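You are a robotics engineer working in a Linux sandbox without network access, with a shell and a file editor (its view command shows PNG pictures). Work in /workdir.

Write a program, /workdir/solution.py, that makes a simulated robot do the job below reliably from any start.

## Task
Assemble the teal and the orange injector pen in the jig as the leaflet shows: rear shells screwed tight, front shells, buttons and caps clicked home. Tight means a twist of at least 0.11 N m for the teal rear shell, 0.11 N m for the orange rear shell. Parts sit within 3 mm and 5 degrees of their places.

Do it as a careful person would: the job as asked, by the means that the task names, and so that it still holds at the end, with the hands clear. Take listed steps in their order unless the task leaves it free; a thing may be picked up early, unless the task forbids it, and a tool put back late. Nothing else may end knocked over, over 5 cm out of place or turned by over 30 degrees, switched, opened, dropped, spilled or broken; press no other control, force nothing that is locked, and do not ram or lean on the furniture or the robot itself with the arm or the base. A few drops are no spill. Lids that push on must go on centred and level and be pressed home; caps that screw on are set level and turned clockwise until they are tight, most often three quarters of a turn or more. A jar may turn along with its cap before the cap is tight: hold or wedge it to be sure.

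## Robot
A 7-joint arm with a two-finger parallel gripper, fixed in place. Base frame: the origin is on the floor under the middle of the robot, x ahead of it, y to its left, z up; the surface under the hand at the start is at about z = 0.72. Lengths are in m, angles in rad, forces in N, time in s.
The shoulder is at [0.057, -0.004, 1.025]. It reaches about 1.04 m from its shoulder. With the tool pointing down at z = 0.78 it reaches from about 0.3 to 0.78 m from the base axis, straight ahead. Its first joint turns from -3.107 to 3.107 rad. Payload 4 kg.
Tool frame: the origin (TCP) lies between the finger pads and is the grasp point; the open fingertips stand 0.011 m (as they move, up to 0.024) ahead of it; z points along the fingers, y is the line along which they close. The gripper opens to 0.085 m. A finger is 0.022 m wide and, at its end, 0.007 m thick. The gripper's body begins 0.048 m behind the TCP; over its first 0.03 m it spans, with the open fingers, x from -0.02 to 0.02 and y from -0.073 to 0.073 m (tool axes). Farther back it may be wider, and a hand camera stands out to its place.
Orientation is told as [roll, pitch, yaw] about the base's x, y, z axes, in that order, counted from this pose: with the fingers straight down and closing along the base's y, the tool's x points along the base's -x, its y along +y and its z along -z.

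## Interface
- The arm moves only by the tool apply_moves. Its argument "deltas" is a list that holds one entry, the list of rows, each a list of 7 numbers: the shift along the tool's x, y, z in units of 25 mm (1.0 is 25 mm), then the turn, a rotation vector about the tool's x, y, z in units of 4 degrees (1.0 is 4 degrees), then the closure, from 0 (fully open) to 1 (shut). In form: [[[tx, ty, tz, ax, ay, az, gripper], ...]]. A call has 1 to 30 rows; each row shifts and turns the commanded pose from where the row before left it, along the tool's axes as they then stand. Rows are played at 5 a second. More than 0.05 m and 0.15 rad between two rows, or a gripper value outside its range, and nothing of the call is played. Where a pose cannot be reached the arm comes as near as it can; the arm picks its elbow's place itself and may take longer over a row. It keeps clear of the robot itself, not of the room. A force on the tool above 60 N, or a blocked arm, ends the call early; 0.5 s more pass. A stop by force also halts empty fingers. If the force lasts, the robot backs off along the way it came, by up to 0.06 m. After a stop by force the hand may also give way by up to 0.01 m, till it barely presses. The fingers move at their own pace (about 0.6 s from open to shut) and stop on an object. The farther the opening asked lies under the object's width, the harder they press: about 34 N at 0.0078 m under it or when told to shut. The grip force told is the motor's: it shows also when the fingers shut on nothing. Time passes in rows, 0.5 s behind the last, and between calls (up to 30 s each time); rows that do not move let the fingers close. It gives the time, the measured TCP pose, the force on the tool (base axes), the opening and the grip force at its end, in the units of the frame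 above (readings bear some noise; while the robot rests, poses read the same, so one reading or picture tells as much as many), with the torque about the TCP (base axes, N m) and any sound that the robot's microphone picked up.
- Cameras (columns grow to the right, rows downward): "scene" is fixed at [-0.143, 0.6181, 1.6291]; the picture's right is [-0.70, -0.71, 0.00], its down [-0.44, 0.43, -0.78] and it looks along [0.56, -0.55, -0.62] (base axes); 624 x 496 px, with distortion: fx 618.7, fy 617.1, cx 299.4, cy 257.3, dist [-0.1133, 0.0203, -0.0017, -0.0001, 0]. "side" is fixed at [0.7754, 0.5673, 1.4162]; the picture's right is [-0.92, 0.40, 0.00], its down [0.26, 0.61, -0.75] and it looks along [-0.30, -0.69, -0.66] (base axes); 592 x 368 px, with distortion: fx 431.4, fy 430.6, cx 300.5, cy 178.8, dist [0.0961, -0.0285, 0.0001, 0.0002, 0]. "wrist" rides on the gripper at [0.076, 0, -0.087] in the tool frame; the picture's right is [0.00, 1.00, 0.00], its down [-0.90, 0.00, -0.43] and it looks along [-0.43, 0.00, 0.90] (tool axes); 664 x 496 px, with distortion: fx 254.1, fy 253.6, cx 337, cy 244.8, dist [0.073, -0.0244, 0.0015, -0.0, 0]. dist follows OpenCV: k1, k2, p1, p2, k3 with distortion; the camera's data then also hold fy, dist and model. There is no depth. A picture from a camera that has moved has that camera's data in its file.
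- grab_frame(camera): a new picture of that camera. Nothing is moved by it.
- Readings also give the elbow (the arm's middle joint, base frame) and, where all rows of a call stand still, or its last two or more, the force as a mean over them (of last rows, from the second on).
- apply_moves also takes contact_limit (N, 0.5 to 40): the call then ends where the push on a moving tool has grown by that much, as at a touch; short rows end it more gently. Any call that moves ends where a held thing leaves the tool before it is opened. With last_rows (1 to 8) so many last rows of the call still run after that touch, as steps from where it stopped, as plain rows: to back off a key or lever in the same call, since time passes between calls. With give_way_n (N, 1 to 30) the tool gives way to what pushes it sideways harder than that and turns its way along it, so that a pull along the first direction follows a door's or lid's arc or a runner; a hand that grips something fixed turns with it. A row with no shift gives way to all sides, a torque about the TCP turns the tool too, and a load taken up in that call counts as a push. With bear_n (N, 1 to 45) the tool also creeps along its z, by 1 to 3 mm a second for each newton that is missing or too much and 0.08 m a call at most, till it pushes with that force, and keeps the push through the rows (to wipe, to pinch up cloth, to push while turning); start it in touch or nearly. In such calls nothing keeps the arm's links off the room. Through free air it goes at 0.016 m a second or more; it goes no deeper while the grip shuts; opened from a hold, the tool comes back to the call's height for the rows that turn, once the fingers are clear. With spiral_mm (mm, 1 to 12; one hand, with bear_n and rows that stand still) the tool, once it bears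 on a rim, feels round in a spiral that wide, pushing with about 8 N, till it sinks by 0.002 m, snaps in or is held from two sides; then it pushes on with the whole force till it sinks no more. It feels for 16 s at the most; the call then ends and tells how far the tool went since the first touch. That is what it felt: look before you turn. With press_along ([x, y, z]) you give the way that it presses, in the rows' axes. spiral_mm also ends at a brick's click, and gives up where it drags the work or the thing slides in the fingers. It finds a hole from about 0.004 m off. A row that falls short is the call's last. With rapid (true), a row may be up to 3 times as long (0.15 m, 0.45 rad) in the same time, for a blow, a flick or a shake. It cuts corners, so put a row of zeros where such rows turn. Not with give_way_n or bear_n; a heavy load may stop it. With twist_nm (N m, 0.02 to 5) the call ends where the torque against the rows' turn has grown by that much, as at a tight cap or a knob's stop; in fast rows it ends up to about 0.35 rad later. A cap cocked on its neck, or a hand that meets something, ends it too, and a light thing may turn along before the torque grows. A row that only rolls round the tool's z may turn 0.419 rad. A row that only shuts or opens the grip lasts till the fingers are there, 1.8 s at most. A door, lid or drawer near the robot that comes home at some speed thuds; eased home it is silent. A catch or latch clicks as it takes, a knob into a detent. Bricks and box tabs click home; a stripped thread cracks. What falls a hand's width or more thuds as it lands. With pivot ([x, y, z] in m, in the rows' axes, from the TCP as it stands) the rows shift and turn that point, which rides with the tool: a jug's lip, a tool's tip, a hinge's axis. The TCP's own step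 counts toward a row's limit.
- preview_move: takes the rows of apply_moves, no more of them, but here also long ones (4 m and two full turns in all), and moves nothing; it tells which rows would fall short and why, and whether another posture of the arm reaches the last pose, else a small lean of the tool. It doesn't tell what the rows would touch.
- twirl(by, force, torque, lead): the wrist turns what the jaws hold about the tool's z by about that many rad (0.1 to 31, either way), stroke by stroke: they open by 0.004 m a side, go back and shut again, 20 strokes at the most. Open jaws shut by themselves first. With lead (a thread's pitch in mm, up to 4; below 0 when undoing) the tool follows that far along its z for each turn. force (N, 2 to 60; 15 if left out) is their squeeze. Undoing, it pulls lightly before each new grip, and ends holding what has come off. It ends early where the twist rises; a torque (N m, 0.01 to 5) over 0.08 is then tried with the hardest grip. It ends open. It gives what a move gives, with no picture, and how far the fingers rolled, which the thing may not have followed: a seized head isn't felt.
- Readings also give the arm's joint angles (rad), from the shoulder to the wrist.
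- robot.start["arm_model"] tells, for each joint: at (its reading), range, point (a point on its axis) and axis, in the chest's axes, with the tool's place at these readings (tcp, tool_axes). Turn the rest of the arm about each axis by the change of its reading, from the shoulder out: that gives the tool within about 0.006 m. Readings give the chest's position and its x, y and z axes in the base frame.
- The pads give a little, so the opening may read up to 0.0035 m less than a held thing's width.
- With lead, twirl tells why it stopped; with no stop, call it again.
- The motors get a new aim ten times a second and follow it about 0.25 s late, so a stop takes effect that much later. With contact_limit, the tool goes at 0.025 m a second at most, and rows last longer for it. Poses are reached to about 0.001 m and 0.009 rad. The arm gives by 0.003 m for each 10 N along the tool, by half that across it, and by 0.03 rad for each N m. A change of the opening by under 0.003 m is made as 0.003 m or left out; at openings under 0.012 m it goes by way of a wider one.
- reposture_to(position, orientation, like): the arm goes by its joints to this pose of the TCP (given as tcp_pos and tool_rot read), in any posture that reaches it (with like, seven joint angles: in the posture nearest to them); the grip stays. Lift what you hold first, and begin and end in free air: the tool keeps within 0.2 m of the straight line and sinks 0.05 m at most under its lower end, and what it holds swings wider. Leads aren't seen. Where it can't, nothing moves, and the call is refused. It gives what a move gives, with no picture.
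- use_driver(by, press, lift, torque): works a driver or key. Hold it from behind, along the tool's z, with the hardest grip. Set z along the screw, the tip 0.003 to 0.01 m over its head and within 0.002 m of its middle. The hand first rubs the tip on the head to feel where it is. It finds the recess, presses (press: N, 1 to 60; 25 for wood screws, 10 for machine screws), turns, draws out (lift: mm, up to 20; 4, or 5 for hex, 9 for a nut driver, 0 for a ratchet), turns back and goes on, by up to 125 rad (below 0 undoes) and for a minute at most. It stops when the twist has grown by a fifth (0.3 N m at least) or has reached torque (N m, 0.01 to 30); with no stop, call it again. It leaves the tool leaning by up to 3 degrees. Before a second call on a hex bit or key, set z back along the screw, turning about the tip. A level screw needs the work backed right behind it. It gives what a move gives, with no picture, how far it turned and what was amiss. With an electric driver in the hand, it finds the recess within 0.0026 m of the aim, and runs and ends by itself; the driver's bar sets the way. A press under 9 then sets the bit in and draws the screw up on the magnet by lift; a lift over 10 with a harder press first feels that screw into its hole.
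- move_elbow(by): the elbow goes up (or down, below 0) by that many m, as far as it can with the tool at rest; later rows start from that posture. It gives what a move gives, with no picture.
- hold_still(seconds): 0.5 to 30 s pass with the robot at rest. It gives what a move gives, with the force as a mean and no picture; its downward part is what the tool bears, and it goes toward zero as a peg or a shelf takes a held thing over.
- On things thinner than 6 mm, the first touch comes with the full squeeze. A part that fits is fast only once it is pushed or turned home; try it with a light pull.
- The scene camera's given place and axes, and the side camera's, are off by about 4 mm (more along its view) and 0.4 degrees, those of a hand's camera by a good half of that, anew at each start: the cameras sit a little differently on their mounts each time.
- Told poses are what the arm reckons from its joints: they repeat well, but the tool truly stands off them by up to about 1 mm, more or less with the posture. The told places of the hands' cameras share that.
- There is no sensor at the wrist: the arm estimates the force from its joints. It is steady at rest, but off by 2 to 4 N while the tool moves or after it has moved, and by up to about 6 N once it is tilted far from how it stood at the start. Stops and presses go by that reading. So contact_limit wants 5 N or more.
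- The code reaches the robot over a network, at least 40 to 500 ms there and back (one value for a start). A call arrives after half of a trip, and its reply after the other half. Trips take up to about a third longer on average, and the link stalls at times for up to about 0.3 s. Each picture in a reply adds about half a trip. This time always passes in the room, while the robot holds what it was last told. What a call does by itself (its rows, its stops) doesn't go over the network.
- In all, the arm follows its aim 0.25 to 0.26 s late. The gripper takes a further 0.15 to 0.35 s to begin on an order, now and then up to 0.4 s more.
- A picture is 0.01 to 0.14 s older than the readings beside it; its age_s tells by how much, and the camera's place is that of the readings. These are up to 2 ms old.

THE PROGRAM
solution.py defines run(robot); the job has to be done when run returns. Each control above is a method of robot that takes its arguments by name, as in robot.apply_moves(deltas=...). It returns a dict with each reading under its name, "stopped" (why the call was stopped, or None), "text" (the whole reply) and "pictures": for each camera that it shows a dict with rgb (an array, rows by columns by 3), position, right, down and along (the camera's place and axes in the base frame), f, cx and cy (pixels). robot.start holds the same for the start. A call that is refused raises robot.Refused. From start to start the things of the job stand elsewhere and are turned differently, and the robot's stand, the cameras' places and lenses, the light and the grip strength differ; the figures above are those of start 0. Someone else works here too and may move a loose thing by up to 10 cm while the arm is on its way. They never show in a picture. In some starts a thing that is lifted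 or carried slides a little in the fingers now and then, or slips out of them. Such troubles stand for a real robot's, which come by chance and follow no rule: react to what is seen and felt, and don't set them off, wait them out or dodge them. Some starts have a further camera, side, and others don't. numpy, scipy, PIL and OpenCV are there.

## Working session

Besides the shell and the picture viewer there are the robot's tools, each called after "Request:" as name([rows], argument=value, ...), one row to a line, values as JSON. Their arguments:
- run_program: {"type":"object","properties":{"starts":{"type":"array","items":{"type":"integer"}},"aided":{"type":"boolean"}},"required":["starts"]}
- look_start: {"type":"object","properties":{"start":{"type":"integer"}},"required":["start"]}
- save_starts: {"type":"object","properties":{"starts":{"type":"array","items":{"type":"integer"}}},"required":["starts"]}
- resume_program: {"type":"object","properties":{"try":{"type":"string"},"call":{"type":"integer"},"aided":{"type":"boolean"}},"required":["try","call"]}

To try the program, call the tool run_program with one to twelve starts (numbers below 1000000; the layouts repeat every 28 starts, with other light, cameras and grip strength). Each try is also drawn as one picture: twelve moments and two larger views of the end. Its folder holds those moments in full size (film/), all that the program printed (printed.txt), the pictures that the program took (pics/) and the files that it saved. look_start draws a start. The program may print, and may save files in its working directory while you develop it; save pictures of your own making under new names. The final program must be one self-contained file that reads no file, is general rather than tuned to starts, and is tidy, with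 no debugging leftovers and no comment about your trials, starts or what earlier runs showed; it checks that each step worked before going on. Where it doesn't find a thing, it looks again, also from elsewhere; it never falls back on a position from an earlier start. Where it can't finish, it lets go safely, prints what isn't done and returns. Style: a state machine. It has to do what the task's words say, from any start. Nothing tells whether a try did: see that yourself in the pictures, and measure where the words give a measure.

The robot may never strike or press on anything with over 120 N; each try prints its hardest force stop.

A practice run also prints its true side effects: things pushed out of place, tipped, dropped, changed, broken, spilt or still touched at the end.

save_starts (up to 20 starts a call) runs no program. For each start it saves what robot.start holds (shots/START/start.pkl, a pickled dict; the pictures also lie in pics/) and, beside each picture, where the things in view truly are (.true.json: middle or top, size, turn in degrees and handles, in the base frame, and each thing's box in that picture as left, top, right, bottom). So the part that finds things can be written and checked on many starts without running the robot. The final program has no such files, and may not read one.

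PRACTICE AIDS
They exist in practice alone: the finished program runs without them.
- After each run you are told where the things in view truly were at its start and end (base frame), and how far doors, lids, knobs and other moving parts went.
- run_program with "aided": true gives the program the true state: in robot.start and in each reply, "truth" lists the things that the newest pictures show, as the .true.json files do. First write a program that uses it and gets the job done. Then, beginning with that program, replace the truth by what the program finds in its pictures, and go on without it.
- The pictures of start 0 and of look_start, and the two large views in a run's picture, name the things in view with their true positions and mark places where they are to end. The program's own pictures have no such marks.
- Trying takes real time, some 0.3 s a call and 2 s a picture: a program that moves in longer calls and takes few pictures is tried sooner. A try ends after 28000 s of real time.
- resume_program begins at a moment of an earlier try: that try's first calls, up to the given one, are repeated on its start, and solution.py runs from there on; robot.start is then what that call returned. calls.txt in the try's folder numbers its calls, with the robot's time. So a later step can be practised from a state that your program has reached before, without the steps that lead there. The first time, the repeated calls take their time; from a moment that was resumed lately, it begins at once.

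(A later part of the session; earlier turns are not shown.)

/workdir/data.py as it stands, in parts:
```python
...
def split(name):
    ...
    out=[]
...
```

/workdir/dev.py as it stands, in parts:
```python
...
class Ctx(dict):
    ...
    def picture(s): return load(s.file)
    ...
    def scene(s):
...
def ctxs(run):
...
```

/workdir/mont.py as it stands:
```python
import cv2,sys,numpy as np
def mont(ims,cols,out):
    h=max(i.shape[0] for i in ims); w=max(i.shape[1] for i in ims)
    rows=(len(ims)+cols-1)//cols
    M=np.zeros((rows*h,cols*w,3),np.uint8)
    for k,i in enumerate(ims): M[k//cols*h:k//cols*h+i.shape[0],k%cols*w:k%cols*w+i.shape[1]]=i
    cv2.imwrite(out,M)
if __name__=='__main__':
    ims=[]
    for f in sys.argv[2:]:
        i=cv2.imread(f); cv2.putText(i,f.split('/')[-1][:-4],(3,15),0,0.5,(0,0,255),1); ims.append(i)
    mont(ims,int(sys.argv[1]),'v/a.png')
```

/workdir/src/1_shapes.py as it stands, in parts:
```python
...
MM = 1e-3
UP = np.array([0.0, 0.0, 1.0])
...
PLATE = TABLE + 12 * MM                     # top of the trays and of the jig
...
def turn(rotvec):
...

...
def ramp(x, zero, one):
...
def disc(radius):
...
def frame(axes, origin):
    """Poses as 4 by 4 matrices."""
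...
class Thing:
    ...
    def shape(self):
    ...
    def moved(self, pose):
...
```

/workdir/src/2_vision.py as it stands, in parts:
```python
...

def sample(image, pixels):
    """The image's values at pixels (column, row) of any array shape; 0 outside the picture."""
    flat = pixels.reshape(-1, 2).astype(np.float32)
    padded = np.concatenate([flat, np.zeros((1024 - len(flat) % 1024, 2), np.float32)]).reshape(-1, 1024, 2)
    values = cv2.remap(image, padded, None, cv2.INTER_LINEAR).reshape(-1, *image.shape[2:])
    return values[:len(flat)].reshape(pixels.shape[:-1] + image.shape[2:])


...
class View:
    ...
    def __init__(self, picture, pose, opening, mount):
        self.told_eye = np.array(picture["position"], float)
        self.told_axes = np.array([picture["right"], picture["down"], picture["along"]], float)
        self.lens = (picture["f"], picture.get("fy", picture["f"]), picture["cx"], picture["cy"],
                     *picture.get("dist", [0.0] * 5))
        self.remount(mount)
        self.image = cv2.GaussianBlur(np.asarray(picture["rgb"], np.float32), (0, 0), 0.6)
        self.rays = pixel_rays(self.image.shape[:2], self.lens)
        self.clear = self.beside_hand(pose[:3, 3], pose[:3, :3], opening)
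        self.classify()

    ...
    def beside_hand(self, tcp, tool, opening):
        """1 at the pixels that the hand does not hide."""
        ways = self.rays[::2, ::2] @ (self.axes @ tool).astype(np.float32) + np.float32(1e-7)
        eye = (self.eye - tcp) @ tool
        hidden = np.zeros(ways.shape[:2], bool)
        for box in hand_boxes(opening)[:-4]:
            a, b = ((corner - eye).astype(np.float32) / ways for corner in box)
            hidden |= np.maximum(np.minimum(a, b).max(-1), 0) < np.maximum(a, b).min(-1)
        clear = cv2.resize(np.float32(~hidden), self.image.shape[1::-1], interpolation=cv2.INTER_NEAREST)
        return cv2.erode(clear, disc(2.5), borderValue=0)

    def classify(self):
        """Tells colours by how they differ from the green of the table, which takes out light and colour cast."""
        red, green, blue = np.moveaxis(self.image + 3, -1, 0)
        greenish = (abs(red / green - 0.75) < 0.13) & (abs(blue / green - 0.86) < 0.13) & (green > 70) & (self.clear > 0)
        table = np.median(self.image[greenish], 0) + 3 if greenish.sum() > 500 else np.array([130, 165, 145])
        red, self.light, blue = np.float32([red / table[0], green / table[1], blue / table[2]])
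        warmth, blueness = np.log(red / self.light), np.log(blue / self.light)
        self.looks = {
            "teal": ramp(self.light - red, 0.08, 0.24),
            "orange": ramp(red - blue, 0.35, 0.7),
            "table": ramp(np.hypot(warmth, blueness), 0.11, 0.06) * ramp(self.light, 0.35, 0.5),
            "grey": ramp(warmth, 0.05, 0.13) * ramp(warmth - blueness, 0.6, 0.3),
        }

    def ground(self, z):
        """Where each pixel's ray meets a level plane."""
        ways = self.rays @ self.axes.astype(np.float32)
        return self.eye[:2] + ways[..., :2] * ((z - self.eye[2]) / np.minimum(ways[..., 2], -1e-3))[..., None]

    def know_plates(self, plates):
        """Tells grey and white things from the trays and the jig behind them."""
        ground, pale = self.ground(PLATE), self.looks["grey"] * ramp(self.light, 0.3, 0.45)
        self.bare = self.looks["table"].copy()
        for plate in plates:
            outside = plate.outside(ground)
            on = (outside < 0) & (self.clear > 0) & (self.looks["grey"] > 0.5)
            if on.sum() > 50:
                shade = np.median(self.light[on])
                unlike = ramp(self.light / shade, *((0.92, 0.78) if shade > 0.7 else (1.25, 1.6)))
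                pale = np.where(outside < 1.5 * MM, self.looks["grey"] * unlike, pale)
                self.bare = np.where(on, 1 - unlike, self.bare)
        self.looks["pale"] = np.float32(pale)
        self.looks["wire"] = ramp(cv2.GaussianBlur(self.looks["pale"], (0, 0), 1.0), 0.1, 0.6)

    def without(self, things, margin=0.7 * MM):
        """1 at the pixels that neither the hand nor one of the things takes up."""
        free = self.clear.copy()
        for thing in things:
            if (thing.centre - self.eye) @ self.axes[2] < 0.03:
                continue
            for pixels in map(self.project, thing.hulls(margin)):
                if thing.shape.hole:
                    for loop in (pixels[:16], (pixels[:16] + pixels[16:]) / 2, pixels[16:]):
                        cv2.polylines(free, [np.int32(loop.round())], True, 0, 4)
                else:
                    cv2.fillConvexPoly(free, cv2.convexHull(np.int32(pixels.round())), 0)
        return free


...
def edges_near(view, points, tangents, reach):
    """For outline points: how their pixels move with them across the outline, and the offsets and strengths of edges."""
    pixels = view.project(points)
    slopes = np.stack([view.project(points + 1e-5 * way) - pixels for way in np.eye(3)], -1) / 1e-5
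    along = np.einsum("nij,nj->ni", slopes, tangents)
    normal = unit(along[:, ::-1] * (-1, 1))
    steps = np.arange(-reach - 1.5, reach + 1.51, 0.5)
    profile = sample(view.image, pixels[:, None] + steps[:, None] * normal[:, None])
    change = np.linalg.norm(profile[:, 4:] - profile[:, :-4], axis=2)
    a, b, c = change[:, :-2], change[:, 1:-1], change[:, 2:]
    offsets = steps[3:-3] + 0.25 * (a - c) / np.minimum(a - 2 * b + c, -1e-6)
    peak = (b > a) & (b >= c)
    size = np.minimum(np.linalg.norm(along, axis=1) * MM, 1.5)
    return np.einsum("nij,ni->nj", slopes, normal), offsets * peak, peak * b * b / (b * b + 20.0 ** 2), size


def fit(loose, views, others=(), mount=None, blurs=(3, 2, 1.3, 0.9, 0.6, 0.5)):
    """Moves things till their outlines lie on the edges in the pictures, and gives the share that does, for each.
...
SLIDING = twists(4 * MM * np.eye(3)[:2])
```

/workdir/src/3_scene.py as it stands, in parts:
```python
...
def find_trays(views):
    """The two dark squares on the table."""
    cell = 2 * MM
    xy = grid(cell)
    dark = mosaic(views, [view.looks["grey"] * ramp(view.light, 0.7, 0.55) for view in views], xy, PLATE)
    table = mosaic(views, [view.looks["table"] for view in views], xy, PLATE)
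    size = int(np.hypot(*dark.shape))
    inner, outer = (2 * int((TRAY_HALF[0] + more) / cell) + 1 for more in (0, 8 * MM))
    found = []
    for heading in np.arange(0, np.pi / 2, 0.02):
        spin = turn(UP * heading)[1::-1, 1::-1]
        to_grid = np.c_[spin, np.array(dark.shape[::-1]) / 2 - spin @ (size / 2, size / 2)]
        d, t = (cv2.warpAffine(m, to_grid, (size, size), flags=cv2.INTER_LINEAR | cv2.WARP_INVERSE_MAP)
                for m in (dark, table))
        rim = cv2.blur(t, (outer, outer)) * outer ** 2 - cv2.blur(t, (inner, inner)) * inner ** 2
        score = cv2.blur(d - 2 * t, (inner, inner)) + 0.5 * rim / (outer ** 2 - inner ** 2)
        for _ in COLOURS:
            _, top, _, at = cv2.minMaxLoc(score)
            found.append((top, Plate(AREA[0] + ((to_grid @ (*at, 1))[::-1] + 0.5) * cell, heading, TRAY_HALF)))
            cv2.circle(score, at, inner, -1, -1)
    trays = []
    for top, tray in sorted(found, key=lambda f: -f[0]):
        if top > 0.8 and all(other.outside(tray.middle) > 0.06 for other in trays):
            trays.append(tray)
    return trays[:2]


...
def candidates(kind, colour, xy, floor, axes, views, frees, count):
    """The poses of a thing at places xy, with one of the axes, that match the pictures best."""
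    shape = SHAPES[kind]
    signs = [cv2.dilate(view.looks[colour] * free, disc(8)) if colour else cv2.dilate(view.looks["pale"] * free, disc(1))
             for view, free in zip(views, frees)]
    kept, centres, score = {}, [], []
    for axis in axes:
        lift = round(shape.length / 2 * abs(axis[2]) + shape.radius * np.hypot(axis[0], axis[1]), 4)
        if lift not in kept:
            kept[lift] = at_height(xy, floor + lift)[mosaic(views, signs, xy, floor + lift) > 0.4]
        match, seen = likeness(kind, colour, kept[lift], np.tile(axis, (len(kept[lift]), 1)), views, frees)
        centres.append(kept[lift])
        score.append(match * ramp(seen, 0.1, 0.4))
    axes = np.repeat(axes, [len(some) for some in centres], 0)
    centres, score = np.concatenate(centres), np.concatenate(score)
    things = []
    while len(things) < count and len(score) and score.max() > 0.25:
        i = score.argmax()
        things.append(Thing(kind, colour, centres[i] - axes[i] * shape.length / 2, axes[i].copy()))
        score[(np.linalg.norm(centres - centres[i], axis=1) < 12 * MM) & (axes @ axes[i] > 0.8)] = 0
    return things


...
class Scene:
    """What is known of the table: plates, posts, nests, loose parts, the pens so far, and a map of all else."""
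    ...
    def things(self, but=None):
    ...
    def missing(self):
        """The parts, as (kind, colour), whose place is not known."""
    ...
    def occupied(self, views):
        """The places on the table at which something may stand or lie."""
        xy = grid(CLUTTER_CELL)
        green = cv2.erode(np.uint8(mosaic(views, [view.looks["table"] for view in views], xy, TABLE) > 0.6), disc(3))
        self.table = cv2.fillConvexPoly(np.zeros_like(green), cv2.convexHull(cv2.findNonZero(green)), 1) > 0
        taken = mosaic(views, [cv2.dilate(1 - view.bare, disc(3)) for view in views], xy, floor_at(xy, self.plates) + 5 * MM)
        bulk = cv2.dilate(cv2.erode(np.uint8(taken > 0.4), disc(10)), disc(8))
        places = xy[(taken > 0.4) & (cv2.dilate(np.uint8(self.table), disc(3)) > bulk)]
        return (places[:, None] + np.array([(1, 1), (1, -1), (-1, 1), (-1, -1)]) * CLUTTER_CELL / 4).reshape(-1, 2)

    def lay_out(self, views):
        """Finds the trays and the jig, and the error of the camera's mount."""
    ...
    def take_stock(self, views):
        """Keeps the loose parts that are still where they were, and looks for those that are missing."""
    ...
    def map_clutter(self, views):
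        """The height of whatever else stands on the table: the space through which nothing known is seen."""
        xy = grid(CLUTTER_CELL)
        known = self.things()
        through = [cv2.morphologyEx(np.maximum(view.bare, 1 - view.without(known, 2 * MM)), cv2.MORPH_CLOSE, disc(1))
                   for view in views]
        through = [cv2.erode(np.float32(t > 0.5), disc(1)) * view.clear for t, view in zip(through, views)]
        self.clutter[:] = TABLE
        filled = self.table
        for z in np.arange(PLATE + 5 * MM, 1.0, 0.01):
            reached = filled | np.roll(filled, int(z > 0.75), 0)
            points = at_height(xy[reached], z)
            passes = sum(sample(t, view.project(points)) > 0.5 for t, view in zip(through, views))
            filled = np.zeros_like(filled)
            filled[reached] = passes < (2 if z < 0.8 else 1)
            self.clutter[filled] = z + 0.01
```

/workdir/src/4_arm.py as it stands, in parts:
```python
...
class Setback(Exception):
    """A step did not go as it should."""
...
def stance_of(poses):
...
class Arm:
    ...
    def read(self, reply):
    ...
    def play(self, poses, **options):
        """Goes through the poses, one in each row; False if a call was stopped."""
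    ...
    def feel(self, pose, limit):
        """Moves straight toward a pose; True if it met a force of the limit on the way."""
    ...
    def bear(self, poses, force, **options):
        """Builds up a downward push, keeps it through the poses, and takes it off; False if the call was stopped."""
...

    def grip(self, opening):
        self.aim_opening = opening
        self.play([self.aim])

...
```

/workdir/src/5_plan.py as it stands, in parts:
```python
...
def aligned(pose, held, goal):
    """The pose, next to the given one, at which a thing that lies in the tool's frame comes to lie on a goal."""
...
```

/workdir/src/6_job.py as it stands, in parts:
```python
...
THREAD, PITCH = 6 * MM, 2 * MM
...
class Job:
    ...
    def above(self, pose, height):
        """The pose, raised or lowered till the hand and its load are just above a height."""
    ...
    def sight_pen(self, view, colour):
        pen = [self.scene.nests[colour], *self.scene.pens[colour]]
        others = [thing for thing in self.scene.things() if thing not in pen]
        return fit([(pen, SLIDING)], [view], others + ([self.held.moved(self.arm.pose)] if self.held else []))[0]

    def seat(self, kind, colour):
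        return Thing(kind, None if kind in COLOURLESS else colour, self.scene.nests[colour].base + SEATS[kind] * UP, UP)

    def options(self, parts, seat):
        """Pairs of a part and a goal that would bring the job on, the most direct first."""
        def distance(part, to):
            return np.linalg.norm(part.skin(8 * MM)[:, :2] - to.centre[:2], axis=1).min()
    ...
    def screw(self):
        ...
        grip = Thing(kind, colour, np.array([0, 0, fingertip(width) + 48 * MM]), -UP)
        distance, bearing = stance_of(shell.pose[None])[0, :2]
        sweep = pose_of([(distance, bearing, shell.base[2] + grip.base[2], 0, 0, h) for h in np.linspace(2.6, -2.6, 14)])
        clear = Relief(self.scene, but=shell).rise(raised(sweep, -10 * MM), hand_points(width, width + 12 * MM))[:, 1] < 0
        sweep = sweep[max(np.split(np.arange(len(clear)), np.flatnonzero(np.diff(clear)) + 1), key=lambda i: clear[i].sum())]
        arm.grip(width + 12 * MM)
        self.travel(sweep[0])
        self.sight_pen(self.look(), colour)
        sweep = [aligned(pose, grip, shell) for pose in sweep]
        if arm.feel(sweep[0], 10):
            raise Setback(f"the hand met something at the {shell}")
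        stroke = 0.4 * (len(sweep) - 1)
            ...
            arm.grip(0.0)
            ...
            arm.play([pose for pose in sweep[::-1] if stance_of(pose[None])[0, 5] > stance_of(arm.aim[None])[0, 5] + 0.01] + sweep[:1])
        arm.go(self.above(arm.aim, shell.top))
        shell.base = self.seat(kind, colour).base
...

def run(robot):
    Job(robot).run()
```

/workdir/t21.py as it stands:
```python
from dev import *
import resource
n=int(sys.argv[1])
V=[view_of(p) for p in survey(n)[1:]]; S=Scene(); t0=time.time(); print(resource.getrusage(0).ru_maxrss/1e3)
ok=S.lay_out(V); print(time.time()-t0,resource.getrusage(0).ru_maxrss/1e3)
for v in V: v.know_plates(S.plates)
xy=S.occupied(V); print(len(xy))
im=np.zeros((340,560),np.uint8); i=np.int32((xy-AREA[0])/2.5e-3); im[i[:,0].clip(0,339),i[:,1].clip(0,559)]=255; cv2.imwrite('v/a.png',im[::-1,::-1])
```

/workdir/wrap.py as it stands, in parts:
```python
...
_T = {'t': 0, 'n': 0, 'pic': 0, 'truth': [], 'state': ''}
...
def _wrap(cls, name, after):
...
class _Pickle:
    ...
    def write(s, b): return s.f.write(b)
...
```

View /workdir/v/a.png

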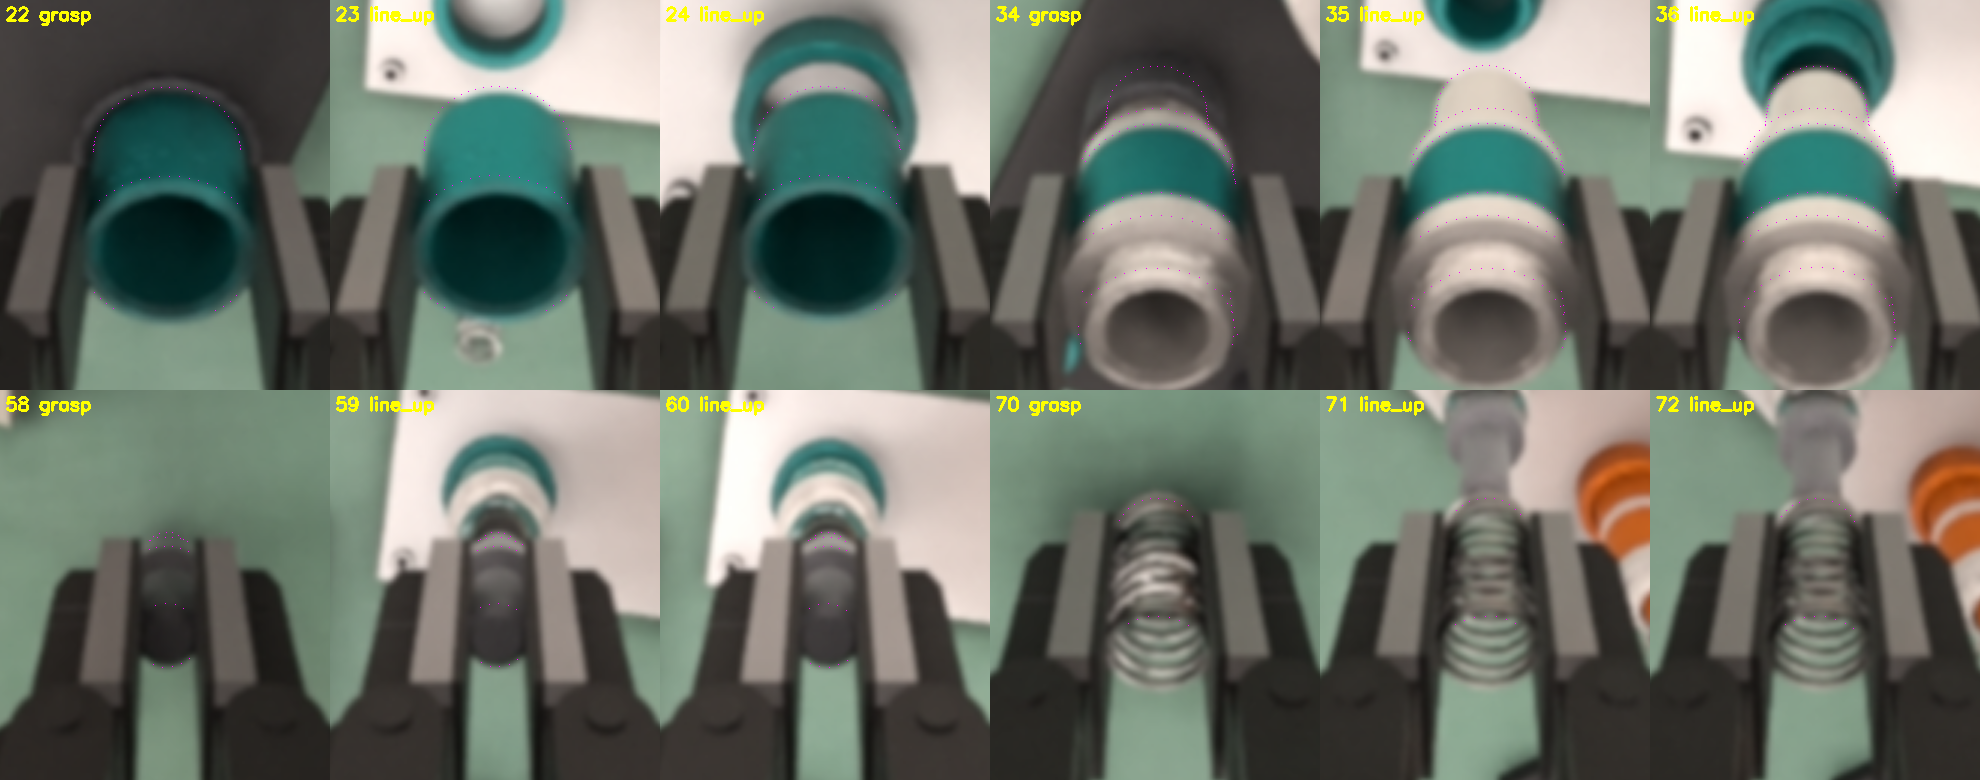

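```bash
cd /workdir && python3 - <<'EOF'
p='src/2_vision.py'; s=open(p).read()
s=s.replace('''def sample(image, pixels):
    """The image's values at pixels (column, row) of any array shape; 0 outside the picture."""''','''def packed(share):
    """A map of shares from 0 to 1 as bytes."""
    return np.uint8(share * 255.9)


def sample(image, pixels):
    """A byte map's values, from 0 to 1, at pixels (column, row) of any array shape; 0 outside the picture."""''')
s=s.replace("return values[:len(flat)].reshape(pixels.shape[:-1] + image.shape[2:])","return values[:len(flat)].reshape(pixels.shape[:-1] + image.shape[2:]) / np.float32(255)")
s=s.replace('np.asarray(picture["rgb"], np.float32)','np.asarray(picture["rgb"], np.uint8)')
s=s.replace('"""1 at the pixels that the hand does not hide."""','"""A map of the pixels that the hand does not hide."""')
s=s.replace("cv2.resize(np.float32(~hidden),","cv2.resize(packed(~hidden),")
a=s.index("        red, green, blue = np.moveaxis"); b=s.index("    def ground(")
s=s[:a]+'''        image = self.image + np.float32(3)
        red, green, blue = np.moveaxis(image, -1, 0)
        greenish = (abs(red / green - 0.75) < 0.13) & (abs(blue / green - 0.86) < 0.13) & (green > 70) & (self.clear > 0)
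        self.table = np.median(image[greenish], 0) if greenish.sum() > 500 else np.float32([130, 165, 145])
        red, light, blue = np.moveaxis(image / self.table, -1, 0)
        warmth, blueness = np.log(red / light), np.log(blue / light)
        grey = ramp(warmth, 0.05, 0.13) * ramp(warmth - blueness, 0.6, 0.3)
        self.looks = {
            "teal": packed(ramp(light - red, 0.08, 0.24)),
            "orange": packed(ramp(red - blue, 0.35, 0.7)),
            "table": packed(ramp(np.hypot(warmth, blueness), 0.11, 0.06) * ramp(light, 0.35, 0.5)),
            "grey": packed(grey),
            "dark": packed(grey * ramp(light, 0.7, 0.55)),
        }

'''+s[b:]
a=s.index("        ground, pale = self.ground(PLATE)"); b=s.index("    def without(")
s=s[:a]+'''        ground, grey = self.ground(PLATE), self.looks["grey"] / np.float32(255)
        light = (self.image[..., 1] + np.float32(3)) / self.table[1]
        pale, self.bare = grey * ramp(light, 0.3, 0.45), self.looks["table"]
        for plate in plates:
            outside = plate.outside(ground)
            on = (outside < 0) & (self.clear > 0) & (grey > 0.5)
            if on.sum() > 50:
                shade = np.median(light[on])
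                unlike = ramp(light / shade, *((0.92, 0.78) if shade > 0.7 else (1.25, 1.6)))
                pale = np.where(outside < 1.5 * MM, grey * unlike, pale)
                self.bare = np.where(on, packed(1 - unlike), self.bare)
        self.looks["pale"] = packed(pale)
        self.looks["wire"] = packed(ramp(cv2.GaussianBlur(pale, (0, 0), 1.0), 0.1, 0.6))

'''+s[b:]
s=s.replace('"""1 at the pixels that neither the hand nor one of the things takes up."""','"""A map of the pixels that neither the hand nor one of the things takes up."""')
s=s.replace("(b * b + 20.0 ** 2)","(b * b + 0.08 ** 2)").replace("np.minimum(a - 2 * b + c, -1e-6)","np.minimum(a - 2 * b + c, -1e-8)")
open(p,'w').write(s)

p='src/3_scene.py'; s=open(p).read()
s=s.replace('[view.looks["grey"] * ramp(view.light, 0.7, 0.55) for view in views]','[view.looks["dark"] for view in views]')
s=s.replace('''[cv2.dilate(view.looks[colour] * free, disc(8)) if colour else cv2.dilate(view.looks["pale"] * free, disc(1))
             for view, free in zip(views, frees)]''','''[cv2.dilate(view.looks[colour or "pale"] & free, disc(8 if colour else 1)) for view, free in zip(views, frees)]''')
s=s.replace("cv2.dilate(1 - view.bare, disc(3))","cv2.dilate(~view.bare, disc(3))")
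s=s.replace("np.maximum(view.bare, 1 - view.without(known, 2 * MM))","view.bare | ~view.without(known, 2 * MM)")
s=s.replace("cv2.erode(np.float32(t > 0.5), disc(1)) * view.clear","cv2.erode(packed(t > 127), disc(1)) & view.clear")
open(p,'w').write(s)

p='src/4_arm.py'; s=open(p).read()
s=s.replace('''    def grip(self, opening):''','''    def rolled(self, angle):
        """Poses, a row apart, that roll the tool about its own axis."""
        steps = np.linspace(0, angle, 2 + int(abs(angle) / 0.41))[1:]
        return list(self.aim @ frame(turn(steps[:, None] * UP), np.zeros(3)))

    def grip(self, opening):''')
open(p,'w').write(s)

p='src/6_job.py'; s=open(p).read()
a=s.index("        sweep = [aligned(pose, grip, shell) for pose in sweep]"); b=s.index("        arm.go(self.above(arm.aim, shell.top))")
s=s[:a]+'''        start, stroke = aligned(sweep[0], grip, shell), 0.4 * (len(sweep) - 1)
        if arm.feel(start, 10):
            raise Setback(f"the hand met something at the {shell}")
        for force in [12] * int(np.ceil(2 * np.pi * THREAD / PITCH / stroke)) + [40] * 2:
            arm.grip(0.0)
            arm.bear(arm.rolled(stroke), force, **({"twist_nm": 0.3} if force > 12 else {}))
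            arm.grip(width + 12 * MM)
            arm.play(arm.rolled(np.subtract(*stance_of(np.array([arm.aim, start]))[:, 5])))
            arm.go(start)
'''+s[b:]
s=s.replace('''        pen = [self.scene.nests[colour], *self.scene.pens[colour]]
        others = [thing for thing in self.scene.things() if thing not in pen]
        return fit([(pen, SLIDING)], [view], others + ([self.held.moved(self.arm.pose)] if self.held else []))[0]
''','''        pen = [self.scene.nests[colour], *self.scene.pens[colour]]
        sharp = [thing for thing in pen if thing.colour]
        others = [thing for thing in self.scene.things() if thing not in sharp]
        before = pen[0].base
        share = fit([(sharp, SLIDING)], [view], others + ([self.held.moved(self.arm.pose)] if self.held else []))[0]
        middle = (before + pen[0].base)[:2] / 2
        for thing in pen:
            thing.base = np.r_[middle, thing.base[2]]
        return share
''')
open(p,'w').write(s)
s=open('wrap.py').read()
s=s.replace("def run(robot):",'''def _probe(arm, out, poses, *a):
    if len(poses) and _T['truth']:
        T = arm.robot.r.grab_frame(camera='scene')['truth']; c = _T['job'].todo[0][1]
        g = {t['name'].split()[1]: t for t in T if t['name'].startswith(c)}
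        if 'rear' in g and 'front' in g: print('      probe rear z', g['rear']['centre'][2], 'yaw', g['rear']['yaw'], 'front', g['front']['yaw'], 'rel', (g['rear']['yaw'] - g['front']['yaw'] + 180) % 360 - 180, 'tilt', g['rear']['tilt'])
_wrap(Arm, 'bear', _probe)
def run(robot):''')
open('wrap.py','w').write(s)
EOF
grep -n "light\b" src/3_scene.py; sed -i 's/^S.lay_out/XX/' t21.py; export OMP_NUM_THREADS=1; cat > t22.py <<'EOF'
from dev import *
import cProfile,pstats,resource
cv2.setNumThreads(1)
C=ctxs('016_start7')
def go():
    V=[C[i].view(False) for i in range(1,20)]; S=Scene(); S.lay_out(V); S.take_stock(V); print(S.missing(),[(str(p),round(p.score,2)) for p in S.loose])
cProfile.run('go()','prof'); pstats.Stats('prof').sort_stats('cumtime').print_stats(22); print(resource.getrusage(0).ru_maxrss/1e3)
EOF
python3 t22.py | cut -c1-600
```

```text
[] [('orange trigger button', np.float64(0.84)), ('orange nose cap', np.float64(0.79)), ('teal trigger button', np.float64(0.78)), ('teal safety cap', np.float64(0.77)), ('orange safety cap', np.float64(0.75)), ('teal rear shell', np.float64(0.71)), ('teal nose cap', np.float64(0.71)), ('orange syringe', np.float64(0.71)), ('teal syringe', np.float64(0.7)), ('orange front shell', np.float64(0.69)), ('orange rear shell', np.float64(0.66)), ('teal front shell', np.float64(0.64)), ('plunger rod', np.float64(0.63)), ('plunger rod', np.float64(0.6)), ('spring', np.float64(0.59)), ('spring', np.floa
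Thu Dec 24 08:44:10 2026    prof

         6539532 function calls (6539530 primitive calls) in 29.991 seconds

   Ordered by: cumulative time
   List reduced from 289 to 22 due to restriction <22>

   ncalls  tottime  percall  cumtime  percall filename:lineno(function)
        1    0.000    0.000   29.991   29.991 {built-in method builtins.exec}
        1    0.000    0.000   29.991   29.991 <string>:1(<module>)
        1    0.000    0.000   29.990   29.990 /workdir/t22.py:5(go)
        1    0.006    0.006   18.677   18.677 /workdir/src/3_scene.py:199(take_stock)
        3    0.001    0.000   16.159    5.386 /workdir/src/3_scene.py:143(find)
       20    0.048    0.002   12.056    0.603 /workdir/src/3_scene.py:50(candidates)
      120    2.649    0.022   11.578    0.096 /workdir/src/2_vision.py:170(likeness)
        1    0.005    0.005    9.292    9.292 /workdir/src/3_scene.py:185(lay_out)
    29642    7.466    0.000    8.813    0.000 /workdir/src/2_vision.py:46(project)
       82    0.971    0.012    8.499    0.104 /workdir/src/2_vision.py:228(fit)
       80    0.002    0.000    4.691    0.059 /workdir/src/3_scene.py:130(rate)
        2    0.001    0.000    4.360    2.180 /workdir/src/3_scene.py:212(calibrate)
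     5404    0.229    0.000    4.303    0.001 /workdir/src/2_vision.py:197(edge_points)
   106736    3.789    0.000    3.789    0.000 {method 'reduce' of 'numpy.ufunc' objects}
        2    0.298    0.149    3.665    1.833 /workdir/src/3_scene.py:15(find_trays)
       30    0.351    0.012    2.763    0.092 /workdir/src/2_vision.py:121(mosaic)
     5404    0.884    0.000    2.748    0.001 /workdir/src/1_shapes.py:201(outline)
       38    0.168    0.004    2.194    0.058 /workdir/src/2_vision.py:90(know_plates)
    14044    0.495    0.000    2.077    0.000 /workdir/src/2_vision.py:10(sample)
       19    0.000    0.000    2.021    0.106 /workdir/dev.py:34(view)
     3851    0.632    0.000    2.017    0.001 /workdir/src/2_vision.py:212(edges_near)
       19    0.001    0.000    1.808    0.095 /workdir/src/2_vision.py:30(__init__)


260.928
```

```bash
cd /workdir && ls && wc -l src/*.py wrap.py dev.py && cat build.sh && cat src/6_job.py
```

```text
base.py
build.sh
cam.py
data.py
dev.py
exp1.py
exp2.py
kin.py
leaf.py
mem.txt
mont.py
mounts.pkl
o1.txt
o2.txt
pics
prof
rect.py
runs
shapes0.py
shots
solution.py
src
src_v0
start0
t1.py
t10.py
t11.py
t12.py
t13.py
t2.py
t20.py
t21.py
t22.py
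t3.py
t4.py
t5.py
t6.py
t7.py
t8.py
t9.py
tp.py
v
vis.py
wrap.py
  260 src/1_shapes.py
  282 src/2_vision.py
  244 src/3_scene.py
  142 src/4_arm.py
  175 src/5_plan.py
  285 src/6_job.py
   78 wrap.py
   54 dev.py
 1520 total
#!/bin/sh
cd /workdir; if [ "$1" = final ]; then cat src/*.py > solution.py; else cat src/*.py wrap.py $1 > solution.py; fi; python3 -c "import ast;ast.parse(open('solution.py').read())"


# ---------------------------------------------------------------- the job

SEATS = dict(zip(PARTS, np.array([0, 4, 7, 71, 104, 66, 142, 143]) * MM))   # of each part's base, above the jig
SLACKS = dict(zip(PARTS, np.array([6, 12, 30, 8, 10, 8, 2, 4]) * MM))       # how far above that it may be let go
CLICKING = ("front shell", "trigger button", "safety cap")
THREAD, PITCH = 6 * MM, 2 * MM
SQUEEZE = 9 * MM                            # how far under a part's width the fingers are told to close
ARCS = ((0.50, 0.85, 7, 0.0, -1.57), (0.70, 0.65, 6, 0.35, 0.0), (0.64, 0.65, 6, 0.0, 1.57))
PATIENCE = 8                                # setbacks that are borne in one step


class Job:
    """The state machine. Each state does one thing, checks it, and returns the state that follows."""

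    def __init__(self, robot):
        self.arm, self.scene = Arm(robot), Scene()
        self.todo = [(kind, colour) for kind in PARTS for colour in COLOURS]
        self.move = self.held = self.as_gripped = None
        self.surveys = self.setbacks = 0

    def run(self):
        state = self.begin
        while state:
            try:
                state = state()
            except (Setback, self.arm.robot.Refused) as trouble:
                print(f"Setback in state {state.__name__}: {trouble}")
                self.setbacks += 1
                state = self.recover if self.setbacks <= PATIENCE else self.give_up

    # What the states share.

    def look(self):
        view = self.arm.look(self.scene.mount)
        view.know_plates(self.scene.plates)
        return view

    def body(self):
        """Points on the hand and on what it holds, in the tool's frame."""
        hand = hand_points(*sorted((round(self.arm.opening, 3), self.arm.aim_opening)))
        return np.r_[hand, self.held.skin(6 * MM)] if self.held else hand

    def travel(self, pose):
        """Goes over everything to a pose, or to the lowest clear place above it."""
        self.arm.go(*Relief(self.scene).route(self.arm.aim, pose, self.body()))

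    def above(self, pose, height):
        """The pose, raised or lowered till the hand and its load are just above a height."""
        return raised(pose, height + 10 * MM - placed(pose, self.body())[:, 2].min())

    def require_hold(self):
        if abs(self.arm.opening - self.move.width) > 3 * MM:
            raise Setback(f"the {self.move.part} is not in the fingers")

    def sight_held(self, view, guess):
        """The held part as a picture shows it, in the tool's frame."""
        x, y, z = self.arm.pose[:3, :3].T
        part = guess.moved(self.arm.pose)
        share = fit([([part], twists([4 * MM * x, 0.5 * MM * y, 4 * MM * z], [0.05 * y]))], [view], self.scene.things())[0]
        return part.moved(np.linalg.inv(self.arm.pose)), share

    def sight_pen(self, view, colour):
        pen = [self.scene.nests[colour], *self.scene.pens[colour]]
        sharp = [thing for thing in pen if thing.colour]
        others = [thing for thing in self.scene.things() if thing not in sharp]
        before = pen[0].base
        share = fit([(sharp, SLIDING)], [view], others + ([self.held.moved(self.arm.pose)] if self.held else []))[0]
        middle = (before + pen[0].base)[:2] / 2
        for thing in pen:
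            thing.base = np.r_[middle, thing.base[2]]
        return share

    def seat(self, kind, colour):
        return Thing(kind, None if kind in COLOURLESS else colour, self.scene.nests[colour].base + SEATS[kind] * UP, UP)

    def options(self, parts, seat):
        """Pairs of a part and a goal that would bring the job on, the most direct first."""
        def distance(part, to):
            return np.linalg.norm(part.skin(8 * MM)[:, :2] - to.centre[:2], axis=1).min()

        in_the_way = [part for part in self.scene.loose if part is not parts[0]
                      and distance(part, seat) < (50 * MM if SEATS[part.kind] > 50 * MM else 25 * MM)]
        if not in_the_way:
            yield from ((part, seat) for part in parts)
        neighbours = sorted(self.scene.loose, key=lambda part: min(distance(part, seat), distance(part, parts[0])))
        for part in in_the_way + neighbours[:3]:
            place = Relief(self.scene, but=part).free_place(part.centre)
            yield part, Thing(part.kind, part.colour, place, UP)
            if part.axis[2] < 0.9:
                inward = -unit(place * (1, 1, 0))
                middle = place + part.shape.radius * UP
                yield part, Thing(part.kind, part.colour, middle - inward * part.shape.length / 2, inward)

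    # The states.

    def begin(self):
        self.arm.unfold((0.5, stance_of(self.arm.pose[None])[0, 1], 1.03, 0, 0, ARCS[0][4]))
        return self.survey

    def survey(self):
        """Takes pictures along three arcs over the table, from other places each time, and finds things in them."""
        side = (1 if self.arm.pose[1, 3] > 0 else -1) * (1 + 0.12 * (self.surveys % 3))
        views, relief = [], Relief(self.scene)
        for distance, span, count, lean, heading in ARCS:
            for bearing in np.linspace(span, -span, count) * side:
                pose = pose_of((distance, bearing, 0.94, lean, 0, heading * (-1) ** self.surveys))
                self.arm.go(*relief.route(self.arm.aim, pose, self.body()))
                views.append(self.arm.look(self.scene.mount))
            side = -side
        self.surveys += 1
        if len(self.scene.plates) < 3 and not self.scene.lay_out(views):
            raise Setback("the trays and the jig are not found")
        self.scene.take_stock(views)
        return self.choose

    def choose(self):
        """Plans the next move: the part whose turn it is to its seat, or else a part out of the way."""
        if not self.todo:
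            return self.finish
        kind, colour = self.todo[0]
        seat, pen = self.seat(kind, colour), self.scene.pens[colour]
        started = [part for part in pen if part.kind == kind]
        if kind == "rear shell":
            if started:
                return self.screw
            seat.base += THREAD * UP
        parts = started or [part for part in self.scene.loose if (part.kind, part.colour) == (kind, seat.colour)]
        if not parts:
            raise Setback(f"the {seat} is not found")
        parts.sort(key=lambda part: np.linalg.norm(part.centre - seat.centre))
        for part, goal in self.options(parts, seat):
            self.mounting = goal is seat
            self.move = Relief(self.scene, but=part).plan(part, goal, SLACKS[kind] if self.mounting else 0.0)
            if self.move:
                return self.approach
        raise Setback(f"no way to take the {seat} is open")

    def approach(self):
        """Goes over the part and makes sure, from two heights, that it is still there."""
        move, part = self.move, self.move.part
        planned, views = part.centre, []
        self.arm.grip(move.pick.opening)
        self.travel(move.pick.pose)
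        for last in (False, True):
            views.append(self.look())
            if self.scene.recognise(part, views) < 0.2:
                raise Setback(f"the {part} is not where it was")
            if np.linalg.norm(part.centre - planned) > 3 * MM:
                return self.choose
            if not last:
                self.arm.go(self.above(aligned(move.pick.pose, move.grip, part), part.top))
        return self.grasp

    def grasp(self):
        move, arm = self.move, self.arm
        if arm.feel(aligned(move.pick.pose, move.grip, move.part), 10):
            raise Setback(f"the hand met something at the {move.part}")
        arm.grip(move.width - SQUEEZE)
        self.require_hold()
        self.held = move.part.moved(np.linalg.inv(arm.pose))
        self.held.base[1] = self.held.axis[1] = 0
        in_pen = move.part not in self.scene.loose
        self.scene.forget(move.part)
        self.as_gripped = self.sight_held(self.look(), self.held)[0]
        return self.push if in_pen else self.carry

    def carry(self):
        self.travel(self.move.place.pose)
        return self.line_up

    def line_up(self):
        """Sees how the part lies in the fingers and where the pen stands, and brings the one over the other."""
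        move, (kind, colour) = self.move, self.todo[0]
        for _ in range(2):
            self.require_hold()
            view = self.look()
            seen, share = self.sight_held(view, self.as_gripped)
            entry = move.goal.base[2]
            if self.mounting:
                self.sight_pen(view, colour)
                move.goal.base[:2] = self.scene.nests[colour].base[:2]
                entry = [self.scene.nests[colour], *self.scene.pens[colour]][-1].top
            self.arm.go(self.above(aligned(move.place.pose, self.held, move.goal), entry))
        return self.insert

    def insert(self):
        move, arm = self.move, self.arm
        arm.heard = ""
        arm.feel(raised(aligned(move.place.pose, self.held, move.goal), move.place.drop or -1.5 * MM), 8)
        self.require_hold()
        gap = self.held.moved(arm.pose).base[2] - move.goal.base[2] - move.place.drop
        if gap > 5 * MM:
            raise Setback(f"the {move.part} is caught {gap / MM:.0f} mm above its seat")
        return self.push if self.mounting and move.part.kind in CLICKING and not move.place.drop else self.release

    def push(self):
        """Presses the held part down till it has clicked home."""
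        for force in (12, 28):
            self.arm.bear([], force)
            if "snap" in self.arm.heard:
                break
        return self.release

    def release(self):
        move = self.move
        self.arm.grip(move.place.opening)
        self.held = None
        self.arm.go(self.above(self.arm.aim, move.goal.top + move.place.drop))
        return self.check

    def check(self):
        """Looks whether the part that was let go sits in its place."""
        kind, colour = self.todo[0]
        part, view = self.move.goal, self.look()
        if not self.mounting:
            if self.scene.recognise(part, [view]) < 0.2:
                raise Setback(f"the {part} is not where it was set down")
            self.scene.loose.append(part)
            return self.choose
        self.scene.pens[colour].append(part)
        self.sight_pen(view, colour)
        seen = part.moved(np.eye(4))
        self.scene.pens[colour][-1] = seen
        self.scene.recognise(seen, [view], twists([4 * MM * UP]))
        self.scene.pens[colour][-1] = part
        if kind != "rear shell":
            self.todo.pop(0)
            self.setbacks = 0
        return self.choose

    def screw(self):
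        """Turns the rear shell down under a light push, then tight under a firm one, which holds the pen still."""
        arm, (kind, colour) = self.arm, self.todo[0]
        shell = self.scene.pens[colour][-1]
        width = 2 * shell.shape.radius
        grip = Thing(kind, colour, np.array([0, 0, fingertip(width) + 48 * MM]), -UP)
        distance, bearing = stance_of(shell.pose[None])[0, :2]
        sweep = pose_of([(distance, bearing, shell.base[2] + grip.base[2], 0, 0, h) for h in np.linspace(2.6, -2.6, 14)])
        clear = Relief(self.scene, but=shell).rise(raised(sweep, -10 * MM), hand_points(width, width + 12 * MM))[:, 1] < 0
        sweep = sweep[max(np.split(np.arange(len(clear)), np.flatnonzero(np.diff(clear)) + 1), key=lambda i: clear[i].sum())]
        arm.grip(width + 12 * MM)
        self.travel(sweep[0])
        self.sight_pen(self.look(), colour)
        start, stroke = aligned(sweep[0], grip, shell), 0.4 * (len(sweep) - 1)
        if arm.feel(start, 10):
            raise Setback(f"the hand met something at the {shell}")
        for force in [12] * int(np.ceil(2 * np.pi * THREAD / PITCH / stroke)) + [40] * 2:
            arm.grip(0.0)
            arm.bear(arm.rolled(stroke), force, **({"twist_nm": 0.3} if force > 12 else {}))
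            arm.grip(width + 12 * MM)
            arm.play(arm.rolled(np.subtract(*stance_of(np.array([arm.aim, start]))[:, 5])))
            arm.go(start)
        arm.go(self.above(arm.aim, shell.top))
        shell.base = self.seat(kind, colour).base
        view = self.look()
        self.sight_pen(view, colour)
        self.scene.pens[colour][-1] = seen = shell.moved(np.eye(4))
        self.scene.recognise(seen, [view], twists([4 * MM * UP]))
        self.scene.pens[colour][-1] = shell
        self.todo.pop(0)
        self.setbacks = 0
        return self.choose

    def recover(self):
        """Goes on with a part that is still held; else gets clear and looks everything over."""
        self.arm.play([self.arm.aim])
        if self.held and abs(self.arm.opening - self.move.width) < 3 * MM:
            return self.carry
        self.held = None
        if self.move:
            self.arm.grip(self.move.pick.opening)
        return self.survey

    def finish(self):
        self.travel(pose_of((0.45, 0, 1.05, 0, 0, 0)))
        print("Both pens are assembled.")

    def give_up(self):
        print("Not done:", ", ".join(f"{colour} {kind}" for kind, colour in self.todo))


def run(robot):
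    Job(robot).run()
```

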